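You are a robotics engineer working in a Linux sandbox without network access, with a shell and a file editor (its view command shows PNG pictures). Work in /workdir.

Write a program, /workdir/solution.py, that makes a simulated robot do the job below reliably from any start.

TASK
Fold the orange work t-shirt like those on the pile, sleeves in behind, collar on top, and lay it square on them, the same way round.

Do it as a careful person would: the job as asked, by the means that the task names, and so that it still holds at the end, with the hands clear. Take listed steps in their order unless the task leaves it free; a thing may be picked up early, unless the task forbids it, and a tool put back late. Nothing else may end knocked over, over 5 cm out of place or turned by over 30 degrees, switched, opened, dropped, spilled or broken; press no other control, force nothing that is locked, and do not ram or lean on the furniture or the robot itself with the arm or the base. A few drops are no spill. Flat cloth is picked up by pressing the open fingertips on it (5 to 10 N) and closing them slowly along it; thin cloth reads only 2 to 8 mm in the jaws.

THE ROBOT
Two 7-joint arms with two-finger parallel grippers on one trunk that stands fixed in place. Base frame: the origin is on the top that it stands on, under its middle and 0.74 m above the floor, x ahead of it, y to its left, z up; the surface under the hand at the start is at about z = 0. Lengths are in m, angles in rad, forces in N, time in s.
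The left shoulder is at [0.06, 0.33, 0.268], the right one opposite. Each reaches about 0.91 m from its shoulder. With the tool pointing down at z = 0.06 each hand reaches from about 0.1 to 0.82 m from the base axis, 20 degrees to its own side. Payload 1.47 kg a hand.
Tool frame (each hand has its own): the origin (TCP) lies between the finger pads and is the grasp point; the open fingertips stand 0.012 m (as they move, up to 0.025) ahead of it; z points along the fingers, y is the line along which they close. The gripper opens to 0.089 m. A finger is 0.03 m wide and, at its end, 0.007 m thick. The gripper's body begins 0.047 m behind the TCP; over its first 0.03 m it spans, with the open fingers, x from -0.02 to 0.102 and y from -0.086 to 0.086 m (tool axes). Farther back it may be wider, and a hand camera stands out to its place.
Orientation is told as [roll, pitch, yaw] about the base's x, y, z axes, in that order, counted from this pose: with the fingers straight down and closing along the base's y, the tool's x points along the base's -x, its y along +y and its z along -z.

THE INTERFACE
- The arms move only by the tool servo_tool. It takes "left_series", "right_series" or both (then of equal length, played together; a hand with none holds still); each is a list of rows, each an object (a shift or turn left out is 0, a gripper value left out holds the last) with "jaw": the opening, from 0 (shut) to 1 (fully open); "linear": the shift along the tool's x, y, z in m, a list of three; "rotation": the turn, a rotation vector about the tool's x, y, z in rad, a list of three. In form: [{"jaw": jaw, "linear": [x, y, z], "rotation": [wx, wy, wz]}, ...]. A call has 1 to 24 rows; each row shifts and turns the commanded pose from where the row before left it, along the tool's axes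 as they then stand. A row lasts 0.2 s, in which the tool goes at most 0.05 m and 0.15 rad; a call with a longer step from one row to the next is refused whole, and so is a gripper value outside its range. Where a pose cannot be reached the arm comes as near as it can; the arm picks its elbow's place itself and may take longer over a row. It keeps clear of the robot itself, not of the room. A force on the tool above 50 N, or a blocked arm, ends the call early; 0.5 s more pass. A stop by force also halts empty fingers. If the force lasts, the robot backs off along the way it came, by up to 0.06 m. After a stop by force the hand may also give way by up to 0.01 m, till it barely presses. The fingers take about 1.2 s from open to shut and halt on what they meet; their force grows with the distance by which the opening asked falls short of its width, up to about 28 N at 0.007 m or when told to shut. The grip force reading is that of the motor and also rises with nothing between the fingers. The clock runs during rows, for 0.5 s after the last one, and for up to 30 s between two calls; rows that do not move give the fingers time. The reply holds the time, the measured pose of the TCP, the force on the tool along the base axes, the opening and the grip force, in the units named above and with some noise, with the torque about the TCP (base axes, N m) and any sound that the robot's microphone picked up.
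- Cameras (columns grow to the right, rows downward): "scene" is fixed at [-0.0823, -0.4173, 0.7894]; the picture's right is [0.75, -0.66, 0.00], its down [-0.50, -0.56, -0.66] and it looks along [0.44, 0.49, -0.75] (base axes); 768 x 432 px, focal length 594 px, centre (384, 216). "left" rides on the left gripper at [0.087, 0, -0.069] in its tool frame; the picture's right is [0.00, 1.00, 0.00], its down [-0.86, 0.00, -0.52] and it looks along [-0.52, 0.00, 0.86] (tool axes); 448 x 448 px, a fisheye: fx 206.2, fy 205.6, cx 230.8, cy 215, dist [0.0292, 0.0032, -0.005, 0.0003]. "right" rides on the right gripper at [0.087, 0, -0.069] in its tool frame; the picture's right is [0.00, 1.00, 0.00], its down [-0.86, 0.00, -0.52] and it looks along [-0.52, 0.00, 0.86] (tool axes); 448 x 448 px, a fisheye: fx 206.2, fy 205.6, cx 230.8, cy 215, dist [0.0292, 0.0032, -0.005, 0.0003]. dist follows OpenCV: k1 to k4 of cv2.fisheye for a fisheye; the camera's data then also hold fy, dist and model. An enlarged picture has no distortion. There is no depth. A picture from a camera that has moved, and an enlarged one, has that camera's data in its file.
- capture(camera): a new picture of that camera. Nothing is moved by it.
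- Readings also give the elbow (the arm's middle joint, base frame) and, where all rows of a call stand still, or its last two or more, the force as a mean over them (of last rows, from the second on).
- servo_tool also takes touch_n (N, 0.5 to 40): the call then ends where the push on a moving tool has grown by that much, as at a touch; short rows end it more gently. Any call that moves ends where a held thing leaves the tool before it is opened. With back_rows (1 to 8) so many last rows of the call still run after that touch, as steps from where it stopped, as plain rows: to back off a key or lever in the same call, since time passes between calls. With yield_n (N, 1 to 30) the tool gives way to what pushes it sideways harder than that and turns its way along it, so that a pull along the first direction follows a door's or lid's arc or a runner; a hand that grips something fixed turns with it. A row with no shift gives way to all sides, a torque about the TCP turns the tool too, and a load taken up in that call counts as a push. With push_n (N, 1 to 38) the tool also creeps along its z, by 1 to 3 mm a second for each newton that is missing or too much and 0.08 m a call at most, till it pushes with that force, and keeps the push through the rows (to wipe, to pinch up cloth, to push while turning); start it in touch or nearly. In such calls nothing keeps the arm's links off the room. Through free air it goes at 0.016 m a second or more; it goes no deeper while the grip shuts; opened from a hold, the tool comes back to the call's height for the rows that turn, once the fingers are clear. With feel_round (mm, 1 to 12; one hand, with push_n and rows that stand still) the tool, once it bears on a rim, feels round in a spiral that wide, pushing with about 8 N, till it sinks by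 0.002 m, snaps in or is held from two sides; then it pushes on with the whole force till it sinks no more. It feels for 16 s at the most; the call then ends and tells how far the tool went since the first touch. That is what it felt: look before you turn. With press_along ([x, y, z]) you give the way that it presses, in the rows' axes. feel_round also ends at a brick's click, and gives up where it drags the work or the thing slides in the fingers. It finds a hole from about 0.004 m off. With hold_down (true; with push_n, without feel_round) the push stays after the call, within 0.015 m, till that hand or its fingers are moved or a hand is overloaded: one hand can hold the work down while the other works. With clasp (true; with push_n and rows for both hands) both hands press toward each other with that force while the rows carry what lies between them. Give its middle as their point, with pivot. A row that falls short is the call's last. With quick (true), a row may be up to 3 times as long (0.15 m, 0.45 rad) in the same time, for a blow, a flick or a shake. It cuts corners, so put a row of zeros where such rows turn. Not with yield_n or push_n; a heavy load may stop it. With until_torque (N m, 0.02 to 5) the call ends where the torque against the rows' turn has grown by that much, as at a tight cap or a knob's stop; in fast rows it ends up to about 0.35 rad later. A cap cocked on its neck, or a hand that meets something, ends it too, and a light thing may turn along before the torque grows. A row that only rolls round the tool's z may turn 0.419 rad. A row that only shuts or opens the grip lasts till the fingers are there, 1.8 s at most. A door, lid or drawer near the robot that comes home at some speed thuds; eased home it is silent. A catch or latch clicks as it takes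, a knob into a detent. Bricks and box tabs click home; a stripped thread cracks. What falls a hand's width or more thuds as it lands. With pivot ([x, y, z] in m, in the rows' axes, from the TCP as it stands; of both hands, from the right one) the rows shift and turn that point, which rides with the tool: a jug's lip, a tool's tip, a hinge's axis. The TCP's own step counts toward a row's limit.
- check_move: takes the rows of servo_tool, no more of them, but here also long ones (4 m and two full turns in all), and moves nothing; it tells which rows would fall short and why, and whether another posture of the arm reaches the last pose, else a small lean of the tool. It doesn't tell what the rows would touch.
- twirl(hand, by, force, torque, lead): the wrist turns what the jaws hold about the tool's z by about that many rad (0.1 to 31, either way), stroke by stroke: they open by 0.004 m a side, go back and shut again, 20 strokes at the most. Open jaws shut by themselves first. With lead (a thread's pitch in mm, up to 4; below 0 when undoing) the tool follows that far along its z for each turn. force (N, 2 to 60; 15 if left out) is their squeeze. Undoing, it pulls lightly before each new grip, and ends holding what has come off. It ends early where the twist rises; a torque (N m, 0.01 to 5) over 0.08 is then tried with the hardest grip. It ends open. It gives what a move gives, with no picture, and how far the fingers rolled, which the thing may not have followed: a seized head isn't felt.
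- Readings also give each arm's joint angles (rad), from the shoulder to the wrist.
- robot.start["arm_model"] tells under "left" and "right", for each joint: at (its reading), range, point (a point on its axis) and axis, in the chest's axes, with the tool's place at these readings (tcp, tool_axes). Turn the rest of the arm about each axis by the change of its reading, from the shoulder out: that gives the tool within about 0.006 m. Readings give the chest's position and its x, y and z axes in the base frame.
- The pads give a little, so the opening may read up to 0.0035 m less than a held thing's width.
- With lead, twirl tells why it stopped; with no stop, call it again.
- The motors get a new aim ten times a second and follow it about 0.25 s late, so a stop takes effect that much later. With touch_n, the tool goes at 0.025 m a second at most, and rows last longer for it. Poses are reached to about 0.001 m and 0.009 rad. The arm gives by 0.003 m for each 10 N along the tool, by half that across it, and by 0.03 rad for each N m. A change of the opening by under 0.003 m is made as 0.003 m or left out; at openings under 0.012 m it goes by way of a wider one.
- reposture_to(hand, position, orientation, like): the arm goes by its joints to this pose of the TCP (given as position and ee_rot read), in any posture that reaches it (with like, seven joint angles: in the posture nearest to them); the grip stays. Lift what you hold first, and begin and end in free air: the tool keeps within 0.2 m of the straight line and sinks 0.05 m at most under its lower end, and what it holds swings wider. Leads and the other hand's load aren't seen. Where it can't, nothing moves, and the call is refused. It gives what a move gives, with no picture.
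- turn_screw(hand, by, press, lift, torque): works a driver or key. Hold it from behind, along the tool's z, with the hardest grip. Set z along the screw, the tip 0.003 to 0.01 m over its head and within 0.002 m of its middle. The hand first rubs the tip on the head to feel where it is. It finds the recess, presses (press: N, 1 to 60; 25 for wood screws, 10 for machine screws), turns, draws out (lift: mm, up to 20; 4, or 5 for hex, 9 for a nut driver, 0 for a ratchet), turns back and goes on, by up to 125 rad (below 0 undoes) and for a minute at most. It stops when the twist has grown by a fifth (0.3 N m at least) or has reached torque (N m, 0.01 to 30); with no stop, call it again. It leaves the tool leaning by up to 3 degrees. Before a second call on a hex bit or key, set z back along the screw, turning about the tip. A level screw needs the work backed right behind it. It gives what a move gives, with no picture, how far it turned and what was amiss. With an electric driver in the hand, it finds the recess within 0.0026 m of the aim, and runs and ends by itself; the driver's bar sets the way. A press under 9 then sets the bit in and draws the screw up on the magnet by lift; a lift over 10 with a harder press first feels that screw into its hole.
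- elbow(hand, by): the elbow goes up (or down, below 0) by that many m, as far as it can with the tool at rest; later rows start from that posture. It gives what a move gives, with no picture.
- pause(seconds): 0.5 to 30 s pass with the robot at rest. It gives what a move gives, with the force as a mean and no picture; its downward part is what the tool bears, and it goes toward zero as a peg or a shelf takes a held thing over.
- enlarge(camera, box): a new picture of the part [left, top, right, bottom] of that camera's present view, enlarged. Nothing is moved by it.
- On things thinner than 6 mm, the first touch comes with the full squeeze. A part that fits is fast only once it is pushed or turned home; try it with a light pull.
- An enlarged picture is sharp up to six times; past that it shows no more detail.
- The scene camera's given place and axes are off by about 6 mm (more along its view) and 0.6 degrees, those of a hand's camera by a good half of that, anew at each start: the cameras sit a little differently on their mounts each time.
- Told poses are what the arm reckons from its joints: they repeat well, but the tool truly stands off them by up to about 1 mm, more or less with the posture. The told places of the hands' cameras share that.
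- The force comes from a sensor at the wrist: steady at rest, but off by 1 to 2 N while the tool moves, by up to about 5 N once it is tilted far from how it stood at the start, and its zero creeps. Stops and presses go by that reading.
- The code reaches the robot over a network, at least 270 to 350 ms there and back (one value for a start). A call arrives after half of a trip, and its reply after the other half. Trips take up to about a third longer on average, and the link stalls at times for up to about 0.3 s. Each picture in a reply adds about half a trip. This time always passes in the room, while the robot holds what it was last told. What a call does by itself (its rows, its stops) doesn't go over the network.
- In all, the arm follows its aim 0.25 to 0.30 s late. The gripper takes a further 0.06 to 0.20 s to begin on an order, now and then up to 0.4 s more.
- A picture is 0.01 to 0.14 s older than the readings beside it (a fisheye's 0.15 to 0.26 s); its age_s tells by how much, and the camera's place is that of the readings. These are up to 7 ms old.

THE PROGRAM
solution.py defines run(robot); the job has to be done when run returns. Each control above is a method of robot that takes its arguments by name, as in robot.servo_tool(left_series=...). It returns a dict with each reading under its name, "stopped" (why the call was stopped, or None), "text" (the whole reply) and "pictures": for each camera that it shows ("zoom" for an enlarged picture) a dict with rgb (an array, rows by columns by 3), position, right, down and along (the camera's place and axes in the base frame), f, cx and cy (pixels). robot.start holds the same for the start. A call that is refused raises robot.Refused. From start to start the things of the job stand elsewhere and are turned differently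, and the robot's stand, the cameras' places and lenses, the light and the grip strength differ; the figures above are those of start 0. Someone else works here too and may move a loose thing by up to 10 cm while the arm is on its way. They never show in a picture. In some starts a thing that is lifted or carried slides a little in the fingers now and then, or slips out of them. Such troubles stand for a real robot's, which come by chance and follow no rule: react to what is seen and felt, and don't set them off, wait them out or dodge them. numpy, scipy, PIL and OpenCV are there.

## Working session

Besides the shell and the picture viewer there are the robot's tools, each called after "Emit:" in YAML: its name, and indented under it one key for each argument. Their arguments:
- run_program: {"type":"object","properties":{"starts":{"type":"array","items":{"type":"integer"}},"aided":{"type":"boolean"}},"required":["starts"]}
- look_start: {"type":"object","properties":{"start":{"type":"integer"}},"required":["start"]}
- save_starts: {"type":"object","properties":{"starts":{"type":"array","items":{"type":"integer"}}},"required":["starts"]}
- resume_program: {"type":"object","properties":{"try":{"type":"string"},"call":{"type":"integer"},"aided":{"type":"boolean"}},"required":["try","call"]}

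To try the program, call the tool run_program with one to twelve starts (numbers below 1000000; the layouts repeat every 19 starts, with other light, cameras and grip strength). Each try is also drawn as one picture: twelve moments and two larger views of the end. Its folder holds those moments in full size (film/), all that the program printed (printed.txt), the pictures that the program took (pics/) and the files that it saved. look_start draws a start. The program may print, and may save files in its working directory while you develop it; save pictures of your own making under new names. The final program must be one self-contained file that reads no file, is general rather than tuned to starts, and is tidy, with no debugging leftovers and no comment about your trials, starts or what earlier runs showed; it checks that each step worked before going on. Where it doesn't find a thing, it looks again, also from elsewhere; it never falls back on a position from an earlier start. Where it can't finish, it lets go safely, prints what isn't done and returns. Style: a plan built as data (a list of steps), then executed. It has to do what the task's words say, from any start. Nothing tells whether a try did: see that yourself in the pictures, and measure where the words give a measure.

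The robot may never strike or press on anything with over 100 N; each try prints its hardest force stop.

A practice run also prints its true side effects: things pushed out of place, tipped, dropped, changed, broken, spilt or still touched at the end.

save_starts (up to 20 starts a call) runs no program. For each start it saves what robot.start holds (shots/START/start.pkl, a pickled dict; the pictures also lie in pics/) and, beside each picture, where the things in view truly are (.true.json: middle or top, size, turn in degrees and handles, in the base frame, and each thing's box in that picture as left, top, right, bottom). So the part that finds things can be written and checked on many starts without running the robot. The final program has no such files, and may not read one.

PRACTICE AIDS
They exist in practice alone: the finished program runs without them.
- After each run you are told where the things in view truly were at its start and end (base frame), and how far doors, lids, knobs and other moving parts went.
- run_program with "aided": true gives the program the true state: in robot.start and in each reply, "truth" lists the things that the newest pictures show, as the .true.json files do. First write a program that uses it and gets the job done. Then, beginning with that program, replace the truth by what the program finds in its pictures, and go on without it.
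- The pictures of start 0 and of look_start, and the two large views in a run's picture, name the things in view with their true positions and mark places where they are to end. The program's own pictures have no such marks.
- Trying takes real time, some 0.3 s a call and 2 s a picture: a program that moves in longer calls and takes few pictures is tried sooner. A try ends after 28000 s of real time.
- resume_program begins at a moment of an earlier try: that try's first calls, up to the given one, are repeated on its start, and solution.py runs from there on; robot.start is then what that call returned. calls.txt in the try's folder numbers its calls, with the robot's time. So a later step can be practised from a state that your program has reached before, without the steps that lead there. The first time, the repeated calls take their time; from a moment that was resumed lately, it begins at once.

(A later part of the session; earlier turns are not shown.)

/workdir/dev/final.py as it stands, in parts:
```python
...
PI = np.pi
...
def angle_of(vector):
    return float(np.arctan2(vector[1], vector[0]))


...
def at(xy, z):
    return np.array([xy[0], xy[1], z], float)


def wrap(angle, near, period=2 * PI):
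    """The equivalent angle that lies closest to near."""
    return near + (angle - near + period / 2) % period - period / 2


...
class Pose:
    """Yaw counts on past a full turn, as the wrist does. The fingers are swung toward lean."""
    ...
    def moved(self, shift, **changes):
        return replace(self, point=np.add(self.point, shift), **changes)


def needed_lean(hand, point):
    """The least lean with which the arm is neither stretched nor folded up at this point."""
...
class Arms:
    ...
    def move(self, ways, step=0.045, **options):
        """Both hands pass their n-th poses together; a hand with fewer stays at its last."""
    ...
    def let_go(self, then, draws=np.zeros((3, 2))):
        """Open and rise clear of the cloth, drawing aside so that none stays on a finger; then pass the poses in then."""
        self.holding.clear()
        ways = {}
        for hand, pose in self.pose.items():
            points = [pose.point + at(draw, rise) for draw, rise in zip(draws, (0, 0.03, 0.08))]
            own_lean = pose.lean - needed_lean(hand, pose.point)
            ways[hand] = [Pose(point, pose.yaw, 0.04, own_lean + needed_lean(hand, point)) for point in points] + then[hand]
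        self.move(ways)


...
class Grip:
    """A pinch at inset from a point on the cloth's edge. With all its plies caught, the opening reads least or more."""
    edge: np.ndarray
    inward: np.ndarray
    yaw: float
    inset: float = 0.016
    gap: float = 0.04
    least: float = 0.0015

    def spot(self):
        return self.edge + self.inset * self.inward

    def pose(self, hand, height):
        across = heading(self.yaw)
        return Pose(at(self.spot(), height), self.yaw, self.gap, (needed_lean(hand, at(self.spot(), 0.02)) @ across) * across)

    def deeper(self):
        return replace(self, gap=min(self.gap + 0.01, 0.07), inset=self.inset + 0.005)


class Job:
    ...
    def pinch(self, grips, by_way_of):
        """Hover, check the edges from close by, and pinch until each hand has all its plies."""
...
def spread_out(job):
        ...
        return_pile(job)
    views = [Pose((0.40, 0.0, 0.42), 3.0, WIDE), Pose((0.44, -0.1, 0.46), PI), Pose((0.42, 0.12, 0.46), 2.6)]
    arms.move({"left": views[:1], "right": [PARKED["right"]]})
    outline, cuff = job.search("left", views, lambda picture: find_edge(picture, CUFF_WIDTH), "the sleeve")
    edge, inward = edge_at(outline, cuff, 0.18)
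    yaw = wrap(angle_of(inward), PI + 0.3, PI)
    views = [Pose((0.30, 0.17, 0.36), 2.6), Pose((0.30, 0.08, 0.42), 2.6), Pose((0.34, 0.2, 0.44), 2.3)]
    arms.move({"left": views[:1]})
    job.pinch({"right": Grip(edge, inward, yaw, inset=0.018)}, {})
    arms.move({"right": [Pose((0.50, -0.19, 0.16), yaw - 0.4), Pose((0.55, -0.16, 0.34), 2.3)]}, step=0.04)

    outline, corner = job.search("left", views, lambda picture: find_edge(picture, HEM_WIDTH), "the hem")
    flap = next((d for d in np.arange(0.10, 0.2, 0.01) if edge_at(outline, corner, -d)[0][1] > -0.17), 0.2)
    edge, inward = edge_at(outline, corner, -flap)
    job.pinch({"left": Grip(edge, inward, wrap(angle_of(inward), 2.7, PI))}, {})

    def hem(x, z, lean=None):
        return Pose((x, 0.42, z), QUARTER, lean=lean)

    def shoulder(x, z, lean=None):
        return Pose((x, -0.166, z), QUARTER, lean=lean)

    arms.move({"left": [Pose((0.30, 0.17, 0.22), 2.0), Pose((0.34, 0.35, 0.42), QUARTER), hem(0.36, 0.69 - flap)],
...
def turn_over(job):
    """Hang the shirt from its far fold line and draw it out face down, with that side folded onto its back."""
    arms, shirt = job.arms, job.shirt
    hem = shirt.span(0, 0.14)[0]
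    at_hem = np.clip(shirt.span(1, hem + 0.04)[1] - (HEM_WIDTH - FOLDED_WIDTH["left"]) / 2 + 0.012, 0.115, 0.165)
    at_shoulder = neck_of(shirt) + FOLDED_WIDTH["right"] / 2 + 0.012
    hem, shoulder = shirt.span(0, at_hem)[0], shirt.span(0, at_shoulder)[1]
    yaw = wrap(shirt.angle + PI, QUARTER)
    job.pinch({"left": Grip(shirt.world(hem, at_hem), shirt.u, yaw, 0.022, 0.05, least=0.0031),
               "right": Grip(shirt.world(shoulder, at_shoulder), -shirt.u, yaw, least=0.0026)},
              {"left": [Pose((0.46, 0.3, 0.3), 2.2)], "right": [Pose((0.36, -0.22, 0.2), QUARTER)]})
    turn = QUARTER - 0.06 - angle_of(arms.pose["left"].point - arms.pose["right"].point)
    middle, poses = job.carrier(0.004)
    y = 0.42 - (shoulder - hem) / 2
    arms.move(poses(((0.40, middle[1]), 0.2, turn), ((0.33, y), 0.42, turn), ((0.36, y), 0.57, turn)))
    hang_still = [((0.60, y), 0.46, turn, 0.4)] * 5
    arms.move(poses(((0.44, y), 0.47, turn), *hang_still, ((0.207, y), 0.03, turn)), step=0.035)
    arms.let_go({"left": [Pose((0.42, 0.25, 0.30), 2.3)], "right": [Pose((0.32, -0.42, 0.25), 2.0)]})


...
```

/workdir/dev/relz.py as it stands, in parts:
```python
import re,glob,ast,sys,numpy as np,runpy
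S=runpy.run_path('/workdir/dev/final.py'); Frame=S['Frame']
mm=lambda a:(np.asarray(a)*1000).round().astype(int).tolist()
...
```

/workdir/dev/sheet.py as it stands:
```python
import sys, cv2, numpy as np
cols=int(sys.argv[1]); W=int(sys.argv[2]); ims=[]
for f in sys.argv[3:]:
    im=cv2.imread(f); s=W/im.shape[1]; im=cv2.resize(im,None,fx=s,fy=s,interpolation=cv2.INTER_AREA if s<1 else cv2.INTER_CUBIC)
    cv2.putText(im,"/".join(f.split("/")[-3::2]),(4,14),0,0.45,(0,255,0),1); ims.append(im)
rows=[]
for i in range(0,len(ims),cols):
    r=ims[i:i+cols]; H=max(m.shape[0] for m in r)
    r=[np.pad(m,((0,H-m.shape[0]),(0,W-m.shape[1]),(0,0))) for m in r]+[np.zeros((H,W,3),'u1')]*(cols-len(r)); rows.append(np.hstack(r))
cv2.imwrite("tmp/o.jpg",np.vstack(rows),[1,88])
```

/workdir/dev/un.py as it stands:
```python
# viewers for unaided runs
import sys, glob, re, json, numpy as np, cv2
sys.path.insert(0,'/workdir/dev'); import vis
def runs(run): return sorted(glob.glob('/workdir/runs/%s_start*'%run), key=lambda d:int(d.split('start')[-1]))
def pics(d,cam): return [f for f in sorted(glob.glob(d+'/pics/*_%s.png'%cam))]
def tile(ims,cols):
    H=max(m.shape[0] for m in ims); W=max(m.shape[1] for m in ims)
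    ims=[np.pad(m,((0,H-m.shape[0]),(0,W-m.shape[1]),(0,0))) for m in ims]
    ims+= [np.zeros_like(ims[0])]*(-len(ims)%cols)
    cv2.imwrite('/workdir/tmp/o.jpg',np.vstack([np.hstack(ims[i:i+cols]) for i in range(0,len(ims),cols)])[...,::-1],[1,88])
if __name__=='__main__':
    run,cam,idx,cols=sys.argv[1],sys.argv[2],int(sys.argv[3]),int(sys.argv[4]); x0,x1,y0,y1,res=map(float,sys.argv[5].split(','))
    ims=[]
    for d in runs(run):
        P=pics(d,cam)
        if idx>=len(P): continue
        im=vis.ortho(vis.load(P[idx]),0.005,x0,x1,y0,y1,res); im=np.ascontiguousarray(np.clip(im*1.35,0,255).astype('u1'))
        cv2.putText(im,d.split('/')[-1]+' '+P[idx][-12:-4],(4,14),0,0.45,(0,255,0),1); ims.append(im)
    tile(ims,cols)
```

```bash
cd /workdir; d=$(ls -d runs/*_start1142 | tail -1); echo $d; cut -c1-200 $d/log.txt; python3 dev/sheet.py 3 580 $(ls $d/pics/*.png | tail -3)
```

```text
runs/043_start1142
== _run_code:88/_run_module_as_main:203 t=36.6 real 21 
    l [0.1756, -0.1664, 0.0707] F [-0.2, -0.2, 0.0] M [0.02, -0.02, 0.01] w 0.0499 0.1 q [0.96, 0.38, 0.4, 2.07, -0.22, 0.73, 1.45]
== press_and_shut:505/_run_code:88 t=38.5 real 35 
    l [0.176, -0.1679, 0.0253] F [-0.9, 1.8, 5.5] M [0.01, 0.0, 0.0] w 0.0504 1.4 q [0.99, 0.48, 0.36, 2.07, -0.28, 0.63, 1.49]
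== press_and_shut:512/_run_code:88 t=42.1 real 74 
    l [0.1757, -0.1667, 0.0517] F [0.4, 0.5, -0.3] M [-0.04, 0.01, 0.0] w 0.0041 22.7 q [0.97, 0.43, 0.39, 2.07, -0.24, 0.7, 1.46]
PIC left 0 peek:893/_run_code:88 | [] | [([[0.284, 0.14, 0.002], [0.147, -0.232, 0.002], [0.562, -0.201, 0.185], [0.284, -0.081, 0.055]], [0.526, -0.096, 0.126], 0.326, {'name': 'orange work t-shirt',
== _run_code:88/_run_module_as_main:203 t=47.7 real 147 
    l [0.3602, 0.4186, 0.5916] F [0.1, -0.2, -0.1] M [-0.1, 0.06, 0.02] w 0.0041 22.8 q [0.69, -0.36, -0.56, 1.21, -0.29, 2.11, -1.59]
    r [0.3592, -0.1657, 0.6535] F [-0.4, 0.7, -1.0] M [-0.08, -0.04, 0.06] w 0.0041 23.1 q [-0.09, -0.38, 0.3, 1.22, 0.24, 1.83, 1.91]
PIC scene 0 peek:893/_run_code:88 | [] | [([[0.355, 0.462, 0.219], [0.344, 0.425, 0.487], [0.355, -0.15, 0.492], [0.4, -0.053, 0.085]], [0.378, -0.2, 0.431], 0.644, {'name': 'orange work t-shirt', 'ce
== _run_code:88/_run_module_as_main:203 t=51.9 real 192 
    l [0.4968, 0.4198, 0.3129] F [-0.1, -0.6, -0.4] M [-0.03, 0.0, -0.01] w 0.0041 22.6 q [0.6, -0.45, -0.71, 2.21, -0.29, 1.0, -1.55]
    r [0.4759, -0.1663, 0.3576] F [0.1, 0.4, -0.3] M [0.0, 0.04, 0.05] w 0.0041 22.6 q [-0.04, -0.36, 0.41, 2.09, 0.0, 1.1, 1.94]
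== _run_code:88/_run_module_as_main:203 t=55.6 real 230 
    l [0.2405, 0.4202, 0.0332] F [0.5, -0.1, 1.4] M [-0.05, -0.09, 0.01] w 0.0041 23.6 q [0.22, -0.53, -0.9, 3.04, -0.68, 0.72, -1.58]
    r [0.1694, -0.1658, 0.0319] F [2.2, -0.3, 4.3] M [0.09, -0.05, -0.03] w 0.0036 22.8 q [0.51, -0.46, 0.65, 3.06, 0.46, 0.66, 2.26]
== let_go:373/_run_code:88 t=60.3 real 264 
    l [0.4501, 0.249, 0.3003] F [-0.5, -0.5, -0.3] M [0.08, -0.08, 0.0] w 0.0401 0.0 q [0.44, -0.28, -0.21, 2.11, -0.06, 1.31, -0.59]
    r [0.241, -0.2603, 0.2191] F [0.3, -0.1, 0.5] M [0.04, 0.03, -0.03] w 0.0396 0.2 q [0.26, -0.89, 0.08, 2.74, 0.06, 1.45, 1.87]
== _run_code:88/_run_module_as_main:203 t=63.0 real 268 
    l [0.4305, 0.0403, 0.4398] F [-0.1, 0.6, 0.0] M [-0.09, -0.01, 0.01] w 0.0888 0.1 q [0.55, 0.05, 0.12, 1.36, -0.01, 1.72, 0.67]
PIC left 1 _run_code:88/_run_module_as_main:203 | [([0.212, -0.627, 0.029], -5.0), ([0.217, -0.629, 0.009], -8.0)] | [([[0.586, 0.46, 0.011], [0.294, 0.421, 0.002], [0.296, -0.144, 0.001], [0.493, -0.
```

View /workdir/tmp/o.jpg

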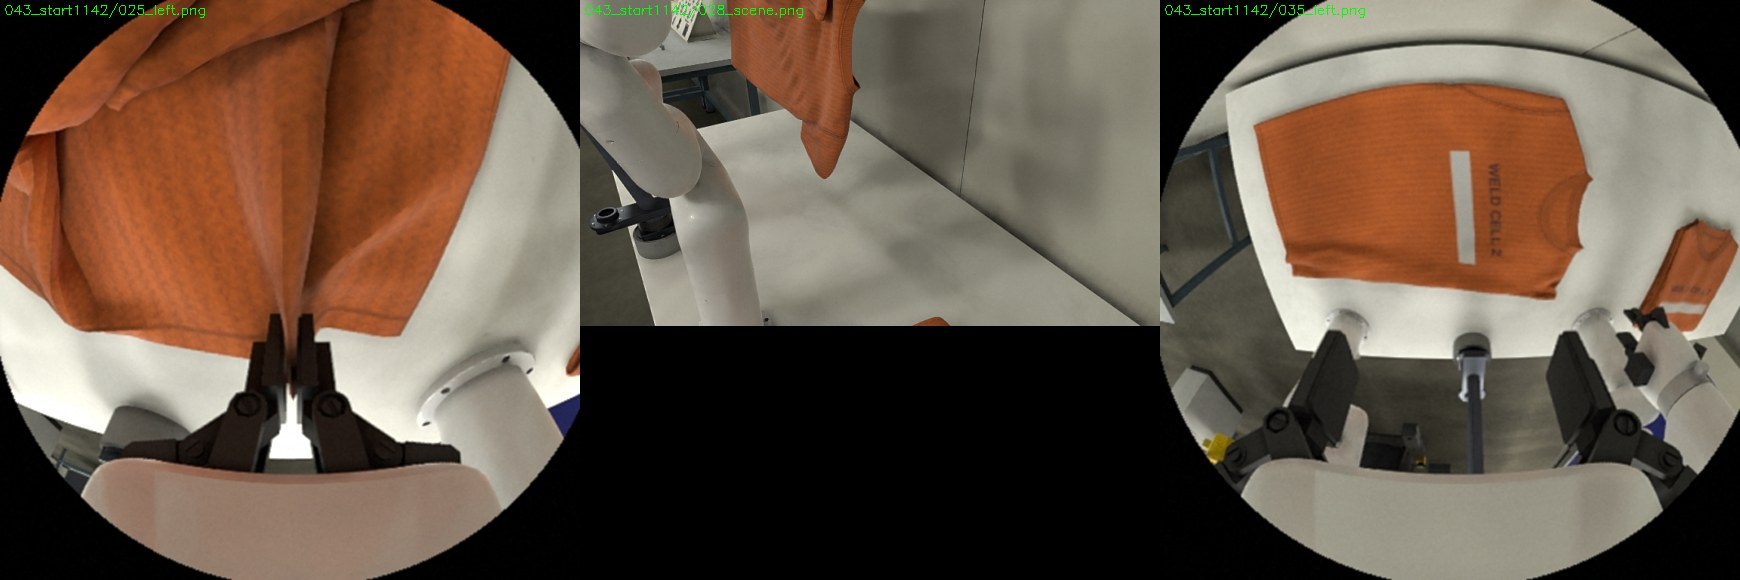

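```bash
cd /workdir; python3 - <<'EOF'
a = open("dev/final.py").read()
def sub(old, new):
    global a
    assert a.count(old) == 1, (a.count(old), old)
    a = a.replace(old, new)
sub('''        """Open and rise clear of the cloth, drawing aside so that none stays on a finger; then pass the poses in then."""
        self.holding.clear()
        ways = {}
        for hand, pose in self.pose.items():
            points = [pose.point + at(draw, rise) for draw, rise in zip(draws, (0, 0.03, 0.08))]
            own_lean = pose.lean - needed_lean(hand, pose.point)
            ways[hand] = [Pose(point, pose.yaw, 0.04, own_lean + needed_lean(hand, point)) for point in points] + then[hand]
        self.move(ways)
''', '''        """Open at rest, rise while drawing aside so that no cloth stays on a finger, and pass the poses in then."""
        self.holding.clear()
        ways = {}
        for hand, pose in self.pose.items():
            *low, high = [pose.moved(at(draw, rise), opening=0.04) for draw, rise in zip(draws, (0, 0.03, 0.08))]
            high.lean = pose.lean + needed_lean(hand, high.point) - needed_lean(hand, pose.point)
            ways[hand] = [replace(pose, opening=0.026), *low, high, *then[hand]]
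        self.move(ways)
''')
sub('''    job.pinch({"right": Grip(edge, inward, yaw, inset=0.018)}, {})''', '''    job.pinch({"right": Grip(edge, inward, yaw, inset=0.018, least=0.0026)}, {})''')
sub('''Grip(edge, inward, wrap(angle_of(inward), 2.7, PI))}''', '''Grip(edge, inward, wrap(angle_of(inward), 2.7, PI), least=0.0033)}''')
sub('''0.022, 0.05, least=0.0031)''', '''0.022, 0.05, least=0.0033)''')
sub('''    least: float = 0.0015
''', '''    least: float = 0.0026
''')
a = a.replace(", least=0.0026)", ")")
open("dev/final.py", "w").write(a)
EOF
grep -n "Grip(" dev/final.py
(cat dev/final.py; echo "T={}"; cat dev/dbg.py; echo "KEYS={}; VARIANTS=[{}]") > solution.py; (cd tmp/m; python3 ../../dev/mock7.py 026 9 0 2>&1 | cut -c1-250 | head -5)
cp dev/final.py solution.py; cp dev/final.py dev/final_044.py
```

```text
595:    job.pinch({"right": Grip(edge, inward, yaw, inset=0.018)}, {})
601:    job.pinch({"left": Grip(edge, inward, wrap(angle_of(inward), 2.7, PI), least=0.0033)}, {})
636:    job.pinch({"left": Grip(shirt.world(hem, at_hem), shirt.u, yaw, 0.022, 0.05, least=0.0033),
637:               "right": Grip(shirt.world(shoulder, at_shoulder), -shirt.u, yaw)},
662:    job.pinch({hand: Grip(edge, -shirt.v, yaw, max(0.016, edge[0] - 0.575)) for hand, edge in edges.items()},
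686:    job.pinch({hand: Grip(shirt.world(shirt.span(0, v)[1], v), -shirt.u, yaw, 0.025, 0.05, least=0.0024)
742:    job.pinch({hand: Grip(edge, shirt.u, yaw, 0.018, 0.045, least=0.004) for hand, edge in edges.items()},
variant 0 {}
Not done: the shirt is not square on the pile, it stands out by 0.550 m
calls 79 time 233.74999999999994
PINCH {'right': ([0.393, -0.168], 'fix 0.000', None)}
PINCH {'left': ([0.171, -0.166], 'fix 0.000', None)}
```

Emit:
run_program:
  starts: [2091,2096,2099,2101,2104,2105,2107,2111,2121,2136,2138,2152]

```text
start 2091: the program ran to its end; ended at 312 s after 115 calls; force stops 0; side effects: none; picture: runs/044_start2091/film.png
truly, at the start (base frame, m): orange work t-shirt middle [0.242, -0.158, 0.017], its own corners (two of the hem, then the upper outer ends) [[0.425, 0.069, 0.002], [0.016, -0.139, 0.002], [0.428, -0.36, 0.002], [0.256, -0.08, 0.07]], the middle of its top edge [0.281, -0.207, 0.04], 35% lying open; folded orange t-shirt middle [0.258, -0.683, 0.029], turned -94.0 degrees; folded orange t-shirt middle [0.263, -0.685, 0.009], turned -97.0 degrees
truly, at the end (base frame, m): orange work t-shirt middle [0.241, -0.689, 0.051], its own corners (two of the hem, then the upper outer ends) [[0.364, -0.64, 0.046], [0.354, -0.738, 0.052], [0.31, -0.803, 0.048], [0.362, -0.68, 0.053]], the middle of its top edge [0.434, -0.715, 0.041], 31% lying open; folded orange t-shirt middle [0.258, -0.681, 0.029], turned -95.0 degrees; folded orange t-shirt middle [0.268, -0.689, 0.009], turned -95.0 degrees

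start 2096: the program ran to its end; ended at 298 s after 113 calls; force stops 0; side effects: none; picture: runs/044_start2096/film.png
truly, at the start (base frame, m): orange work t-shirt middle [0.247, -0.148, 0.017], its own corners (two of the hem, then the upper outer ends) [[0.32, 0.134, 0.002], [0.033, -0.224, 0.002], [0.499, -0.256, 0.002], [0.228, -0.071, 0.07]], the middle of its top edge [0.302, -0.177, 0.04], 35% lying open; folded orange t-shirt middle [0.212, -0.672, 0.029], turned -74.0 degrees; folded orange t-shirt middle [0.213, -0.666, 0.009], turned -77.0 degrees
truly, at the end (base frame, m): orange work t-shirt middle [0.202, -0.683, 0.051], its own corners (two of the hem, then the upper outer ends) [[0.296, -0.606, 0.055], [0.316, -0.696, 0.048], [0.292, -0.734, 0.051], [0.313, -0.622, 0.051]], the middle of its top edge [0.383, -0.643, 0.041], 31% lying open; folded orange t-shirt middle [0.212, -0.674, 0.029], turned -73.0 degrees; folded orange t-shirt middle [0.219, -0.676, 0.009], turned -75.0 degrees

start 2099: the program ran to its end; ended at 294 s after 114 calls; force stops 0; side effects: none; picture: runs/044_start2099/film.png
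truly, at the start (base frame, m): orange work t-shirt middle [0.23, -0.151, 0.017], its own corners (two of the hem, then the upper outer ends) [[0.351, 0.115, 0.002], [0.007, -0.188, 0.002], [0.46, -0.3, 0.002], [0.224, -0.071, 0.07]], the middle of its top edge [0.28, -0.189, 0.04], 35% lying open; folded orange t-shirt middle [0.264, -0.691, 0.029], turned -84.0 degrees; folded orange t-shirt middle [0.267, -0.681, 0.009], turned -86.0 degrees
truly, at the end (base frame, m): orange work t-shirt middle [0.255, -0.701, 0.052], its own corners (two of the hem, then the upper outer ends) [[0.373, -0.646, 0.045], [0.379, -0.745, 0.05], [0.357, -0.795, 0.052], [0.371, -0.671, 0.052]], the middle of its top edge [0.434, -0.681, 0.041], 30% lying open; folded orange t-shirt middle [0.267, -0.691, 0.029], turned -84.0 degrees; folded orange t-shirt middle [0.275, -0.686, 0.009], turned -85.0 degrees

start 2101: the program ran to its end; ended at 304 s after 116 calls; force stops 0; side effects: none; picture: runs/044_start2101/film.png
truly, at the start (base frame, m): orange work t-shirt middle [0.217, -0.156, 0.017], its own corners (two of the hem, then the upper outer ends) [[0.43, 0.044, 0.002], [-0.003, -0.107, 0.002], [0.374, -0.381, 0.002], [0.242, -0.08, 0.07]], the middle of its top edge [0.249, -0.21, 0.04], 35% lying open; folded orange t-shirt middle [0.184, -0.664, 0.029], turned -97.0 degrees; folded orange t-shirt middle [0.189, -0.664, 0.009], turned -100.0 degrees
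truly, at the end (base frame, m): orange work t-shirt middle [0.172, -0.665, 0.051], its own corners (two of the hem, then the upper outer ends) [[0.304, -0.616, 0.047], [0.281, -0.735, 0.059], [0.247, -0.786, 0.051], [0.284, -0.669, 0.046]], the middle of its top edge [0.352, -0.685, 0.041], 31% lying open; folded orange t-shirt middle [0.184, -0.664, 0.029], turned -97.0 degrees; folded orange t-shirt middle [0.193, -0.672, 0.009], turned -98.0 degrees

start 2104: the program ran to its end; ended at 288 s after 113 calls; force stops 0; side effects: none; picture: runs/044_start2104/film.png
truly, at the start (base frame, m): orange work t-shirt middle [0.212, -0.154, 0.017], its own corners (two of the hem, then the upper outer ends) [[0.372, 0.09, 0.002], [-0.014, -0.157, 0.002], [0.416, -0.337, 0.002], [0.218, -0.075, 0.07]], the middle of its top edge [0.255, -0.199, 0.04], 35% lying open; folded orange t-shirt middle [0.246, -0.62, 0.029], turned -85.0 degrees; folded orange t-shirt middle [0.249, -0.611, 0.009], turned -87.0 degrees
truly, at the end (base frame, m): orange work t-shirt middle [0.24, -0.628, 0.051], its own corners (two of the hem, then the upper outer ends) [[0.353, -0.568, 0.049], [0.372, -0.661, 0.054], [0.333, -0.696, 0.051], [0.349, -0.618, 0.05]], the middle of its top edge [0.417, -0.614, 0.041], 29% lying open; folded orange t-shirt middle [0.247, -0.619, 0.029], turned -85.0 degrees; folded orange t-shirt middle [0.256, -0.615, 0.009], turned -86.0 degrees

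start 2105: the program ran to its end; ended at 305 s after 114 calls; force stops 0; side effects: none; picture: runs/044_start2105/film.png
truly, at the start (base frame, m): orange work t-shirt middle [0.256, -0.183, 0.017], its own corners (two of the hem, then the upper outer ends) [[0.422, 0.057, 0.002], [0.029, -0.18, 0.002], [0.455, -0.371, 0.002], [0.264, -0.104, 0.07]], the middle of its top edge [0.298, -0.229, 0.04], 35% lying open; folded orange t-shirt middle [0.265, -0.651, 0.029], turned -86.0 degrees; folded orange t-shirt middle [0.268, -0.643, 0.009], turned -88.0 degrees
truly, at the end (base frame, m): orange work t-shirt middle [0.249, -0.655, 0.051], its own corners (two of the hem, then the upper outer ends) [[0.359, -0.6, 0.048], [0.372, -0.702, 0.05], [0.347, -0.721, 0.054], [0.364, -0.664, 0.058]], the middle of its top edge [0.436, -0.64, 0.041], 29% lying open; folded orange t-shirt middle [0.264, -0.648, 0.029], turned -86.0 degrees; folded orange t-shirt middle [0.272, -0.644, 0.009], turned -87.0 degrees

start 2107: the program ran to its end; ended at 305 s after 115 calls; force stops 0; side effects: none; picture: runs/044_start2107/film.png
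truly, at the start (base frame, m): orange work t-shirt middle [0.234, -0.155, 0.017], its own corners (two of the hem, then the upper outer ends) [[0.426, 0.065, 0.002], [0.009, -0.126, 0.002], [0.411, -0.364, 0.002], [0.251, -0.077, 0.07]], the middle of its top edge [0.27, -0.205, 0.04], 35% lying open; folded orange t-shirt middle [0.27, -0.658, 0.029], turned -67.0 degrees; folded orange t-shirt middle [0.269, -0.66, 0.009], turned -70.0 degrees
truly, at the end (base frame, m): orange work t-shirt middle [0.267, -0.664, 0.05], its own corners (two of the hem, then the upper outer ends) [[0.361, -0.616, 0.041], [0.364, -0.701, 0.048], [0.401, -0.685, 0.04], [0.376, -0.634, 0.04]], the middle of its top edge [0.447, -0.59, 0.024], 31% lying open; folded orange t-shirt middle [0.264, -0.651, 0.029], turned -71.0 degrees; folded orange t-shirt middle [0.276, -0.652, 0.009], turned -75.0 degrees

start 2111: the program ran to its end; ended at 318 s after 119 calls; force stops 0; side effects: none; picture: runs/044_start2111/film.png
truly, at the start (base frame, m): orange work t-shirt middle [0.257, -0.159, 0.017], its own corners (two of the hem, then the upper outer ends) [[0.384, 0.104, 0.002], [0.033, -0.191, 0.002], [0.483, -0.314, 0.002], [0.253, -0.079, 0.07]], the middle of its top edge [0.306, -0.198, 0.04], 35% lying open; folded orange t-shirt middle [0.212, -0.626, 0.029], turned -95.0 degrees; folded orange t-shirt middle [0.217, -0.629, 0.009], turned -98.0 degrees
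truly, at the end (base frame, m): orange work t-shirt middle [0.203, -0.626, 0.051], its own corners (two of the hem, then the upper outer ends) [[0.285, -0.616, 0.046], [0.261, -0.7, 0.05], [0.303, -0.702, 0.05], [0.306, -0.632, 0.05]], the middle of its top edge [0.398, -0.638, 0.016], 32% lying open; folded orange t-shirt middle [0.207, -0.626, 0.029], turned -95.0 degrees; folded orange t-shirt middle [0.216, -0.635, 0.009], turned -96.0 degrees

start 2121: the program ran to its end; ended at 291 s after 111 calls; force stops 0; side effects: none; picture: runs/044_start2121/film.png
truly, at the start (base frame, m): orange work t-shirt middle [0.254, -0.155, 0.017], its own corners (two of the hem, then the upper outer ends) [[0.328, 0.128, 0.002], [0.04, -0.229, 0.002], [0.506, -0.263, 0.002], [0.235, -0.077, 0.07]], the middle of its top edge [0.309, -0.184, 0.04], 35% lying open; folded orange t-shirt middle [0.285, -0.665, 0.029], turned -99.0 degrees; folded orange t-shirt middle [0.29, -0.663, 0.009], turned -101.0 degrees
truly, at the end (base frame, m): orange work t-shirt middle [0.275, -0.671, 0.051], its own corners (two of the hem, then the upper outer ends) [[0.408, -0.669, 0.048], [0.388, -0.751, 0.065], [0.314, -0.803, 0.046], [0.358, -0.722, 0.06]], the middle of its top edge [0.453, -0.685, 0.041], 28% lying open; folded orange t-shirt middle [0.292, -0.663, 0.029], turned -99.0 degrees; folded orange t-shirt middle [0.294, -0.669, 0.009], turned -100.0 degrees

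start 2136: the program ran to its end; ended at 313 s after 115 calls; force stops 0; side effects: none; picture: runs/044_start2136/film.png
truly, at the start (base frame, m): orange work t-shirt middle [0.237, -0.145, 0.017], its own corners (two of the hem, then the upper outer ends) [[0.363, 0.118, 0.002], [0.013, -0.178, 0.002], [0.464, -0.299, 0.002], [0.233, -0.066, 0.07]], the middle of its top edge [0.286, -0.184, 0.04], 35% lying open; folded orange t-shirt middle [0.247, -0.687, 0.029], turned -105.0 degrees; folded orange t-shirt middle [0.25, -0.678, 0.009], turned -108.0 degrees
truly, at the end (base frame, m): orange work t-shirt middle [0.238, -0.683, 0.051], its own corners (two of the hem, then the upper outer ends) [[0.359, -0.678, 0.041], [0.33, -0.761, 0.057], [0.303, -0.789, 0.05], [0.36, -0.719, 0.054]], the middle of its top edge [0.421, -0.743, 0.041], 30% lying open; folded orange t-shirt middle [0.248, -0.681, 0.029], turned -105.0 degrees; folded orange t-shirt middle [0.255, -0.682, 0.009], turned -106.0 degrees

start 2138: the program ran to its end; ended at 320 s after 117 calls; force stops 0; side effects: none; picture: runs/044_start2138/film.png
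truly, at the start (base frame, m): orange work t-shirt middle [0.233, -0.147, 0.017], its own corners (two of the hem, then the upper outer ends) [[0.355, 0.118, 0.002], [0.01, -0.183, 0.002], [0.463, -0.297, 0.002], [0.228, -0.067, 0.07]], the middle of its top edge [0.283, -0.185, 0.04], 35% lying open; folded orange t-shirt middle [0.166, -0.571, 0.029], turned -92.0 degrees; folded orange t-shirt middle [0.171, -0.57, 0.009], turned -95.0 degrees
truly, at the end (base frame, m): orange work t-shirt middle [0.164, -0.578, 0.051], its own corners (two of the hem, then the upper outer ends) [[0.29, -0.535, 0.054], [0.279, -0.633, 0.059], [0.243, -0.714, 0.048], [0.283, -0.578, 0.055]], the middle of its top edge [0.35, -0.582, 0.041], 31% lying open; folded orange t-shirt middle [0.168, -0.574, 0.029], turned -91.0 degrees; folded orange t-shirt middle [0.179, -0.577, 0.009], turned -92.0 degrees

start 2152: the program ran to its end; ended at 295 s after 110 calls; force stops 0; side effects: none; picture: runs/044_start2152/film.png
truly, at the start (base frame, m): orange work t-shirt middle [0.245, -0.171, 0.017], its own corners (two of the hem, then the upper outer ends) [[0.383, 0.087, 0.002], [0.02, -0.194, 0.002], [0.466, -0.334, 0.002], [0.245, -0.091, 0.07]], the middle of its top edge [0.293, -0.212, 0.04], 35% lying open; folded orange t-shirt middle [0.306, -0.7, 0.029], turned -91.0 degrees; folded orange t-shirt middle [0.312, -0.698, 0.009], turned -94.0 degrees
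truly, at the end (base frame, m): orange work t-shirt middle [0.297, -0.705, 0.051], its own corners (two of the hem, then the upper outer ends) [[0.425, -0.648, 0.049], [0.41, -0.733, 0.049], [0.386, -0.797, 0.05], [0.413, -0.713, 0.053]], the middle of its top edge [0.479, -0.713, 0.041], 29% lying open; folded orange t-shirt middle [0.31, -0.697, 0.029], turned -90.0 degrees; folded orange t-shirt middle [0.316, -0.699, 0.009], turned -92.0 degrees
```

```bash
cd /workdir; echo '{"2091":[0.258,-0.681,-95],"2096":[0.212,-0.674,-73],"2099":[0.267,-0.691,-84],"2101":[0.184,-0.664,-97],"2104":[0.247,-0.619,-85],"2105":[0.264,-0.648,-86],"2107":[0.264,-0.651,-71],"2111":[0.207,-0.626,-95],"2121":[0.292,-0.663,-99],"2136":[0.248,-0.681,-105],"2138":[0.168,-0.574,-91],"2152":[0.31,-0.697,-90]}' > dev/ends_044.json; cat dev/fin.py; python3 dev/fin.py 044; cmp solution.py dev/final.py; wc solution.py
```

```text
# measures the finished stacks of an unaided batch; ends.json: start -> [x, y, turn] of the pile's top shirt at the end
import sys; sys.path.insert(0,'/workdir/dev')
from un import *
import runpy
S=runpy.run_path('/workdir/dev/final.py'); Frame=S['Frame']
run=sys.argv[1]; E=json.load(open('/workdir/dev/ends_%s.json'%run)); ims=[]
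for d in runs(run):
    s=d.split('start')[-1]
    if s not in E: continue
    P=[vis.load(f) for f in pics(d,'right')]
    yaw=lambda p: np.arctan2(p['right'][1],p['right'][0])+np.pi/2+np.pi   # hand's yaw
    k=next(i for i in range(len(P)-1) if P[i]['position'][2]>0.45 and P[i+1]['position'][2]>0.45 and np.dot(P[i]['right'],P[i+1]['right'])<-0.9)
    near=np.array(E[s][:2]); a,b=[S['find_front'](P[i],0.036,near,0.26) for i in (k,k+1)]
    err=(a.origin-b.origin)/2
    p=dict(P[-1]); p['position']=np.array(p['position'])-np.r_[err,0]
    pile=Frame(near,np.radians(E[s][2]+90))
    res=0.001; u,v=np.meshgrid(np.arange(0.25,-0.25,-res),np.arange(0.21,-0.21,-res),indexing='ij'); pts=pile.world(u[...,None],v[...,None])
    im=np.ascontiguousarray(S['colours'](p,pts,0.055)); m=S['orange'](p,0.055,pts)
    m=S['ndimage'].binary_fill_holes(S['morph'](m,cv2.MORPH_CLOSE,45)); m=S['morph'](m,cv2.MORPH_OPEN,3)
    lab,n=S['ndimage'].label(m); m=lab==lab[250,210]
    f=S['find_front'](p,0.055,near,0.26)
    W=lambda uu:(v[np.abs(u-uu)<0.003].reshape(-1,u.shape[1])[0][m[int((0.25-uu)/res)]][[0,-1]]*1000).round().astype(int).tolist()
    im=np.clip(im*(190/np.percentile(im[...,0][m],70)),0,255).astype('u1')
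    for t,c in ((0,(0,255,0)),(0.025,(0,200,255))):
        cv2.rectangle(im,(int((0.21-0.143-t)/res),int((0.25-0.186-t)/res)),(int((0.21+0.143+t)/res),int((0.25+0.186+t)/res)),c,1)
    print(s,'cam err',(err*1000).round(),'u %d..%d v %d..%d'%tuple(1000*x for x in (u[m].min(),u[m].max(),v[m].min(),v[m].max())),'at u=-.15',W(-0.15),'0',W(0),'.12',W(0.12),'stripe',(pile.local(f.origin)*1000).round(),'%.1f'%np.degrees(f.angle-pile.angle))
    cv2.putText(im,s,(4,14),0,0.5,(255,255,0),1); ims.append(im)
tile(ims,4)
2091 cam err [1. 5.] u -190..186 v -164..149 at u=-.15 [134, -137] 0 [143, -148] .12 [139, -163] stripe [-76.   9.] -3.5
2096 cam err [ 4. -2.] u -193..191 v -153..146 at u=-.15 [134, -133] 0 [142, -146] .12 [145, -152] stripe [-69.  13.] -4.9
2099 cam err [-2.  3.] u -189..186 v -158..145 at u=-.15 [129, -134] 0 [136, -150] .12 [146, -155] stripe [-69.   9.] -1.2
2101 cam err [-1.  0.] u -190..187 v -151..157 at u=-.15 [130, -136] 0 [149, -144] .12 [157, -150] stripe [-78.  16.] -0.4
2104 cam err [-3. -2.] u -182..191 v -157..141 at u=-.15 [127, -130] 0 [131, -147] .12 [141, -157] stripe [-68.   5.] -1.7
2105 cam err [2. 2.] u -186..184 v -142..144 at u=-.15 [123, -136] 0 [136, -138] .12 [143, -137] stripe [-75.  10.] 1.6
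2107 cam err [1. 3.] u -183..203 v -160..134 at u=-.15 [130, -129] 0 [130, -147] .12 [134, -158] stripe [-47.  11.] -0.5
2111 cam err [6. 3.] u -192..202 v -146..151 at u=-.15 [141, -133] 0 [146, -144] .12 [152, -133] stripe [-45.  23.] -2.2
2121 cam err [-0.  2.] u -188..175 v -148..139 at u=-.15 [127, -132] 0 [132, -145] .12 [139, -144] stripe [-83.  12.] -1.3
2136 cam err [ 5. -0.] u -186..196 v -140..141 at u=-.15 [132, -132] 0 [135, -137] .12 [142, -138] stripe [-62.   5.] -4.6
2138 cam err [4. 5.] u -187..198 v -159..150 at u=-.15 [139, -128] 0 [143, -147] .12 [150, -157] stripe [-67.  18.] -0.7
2152 cam err [3. 1.] u -192..188 v -148..145 at u=-.15 [131, -136] 0 [140, -144] .12 [146, -145] stripe [-77.   8.] -2.1
  831  4747 39919 solution.py
```

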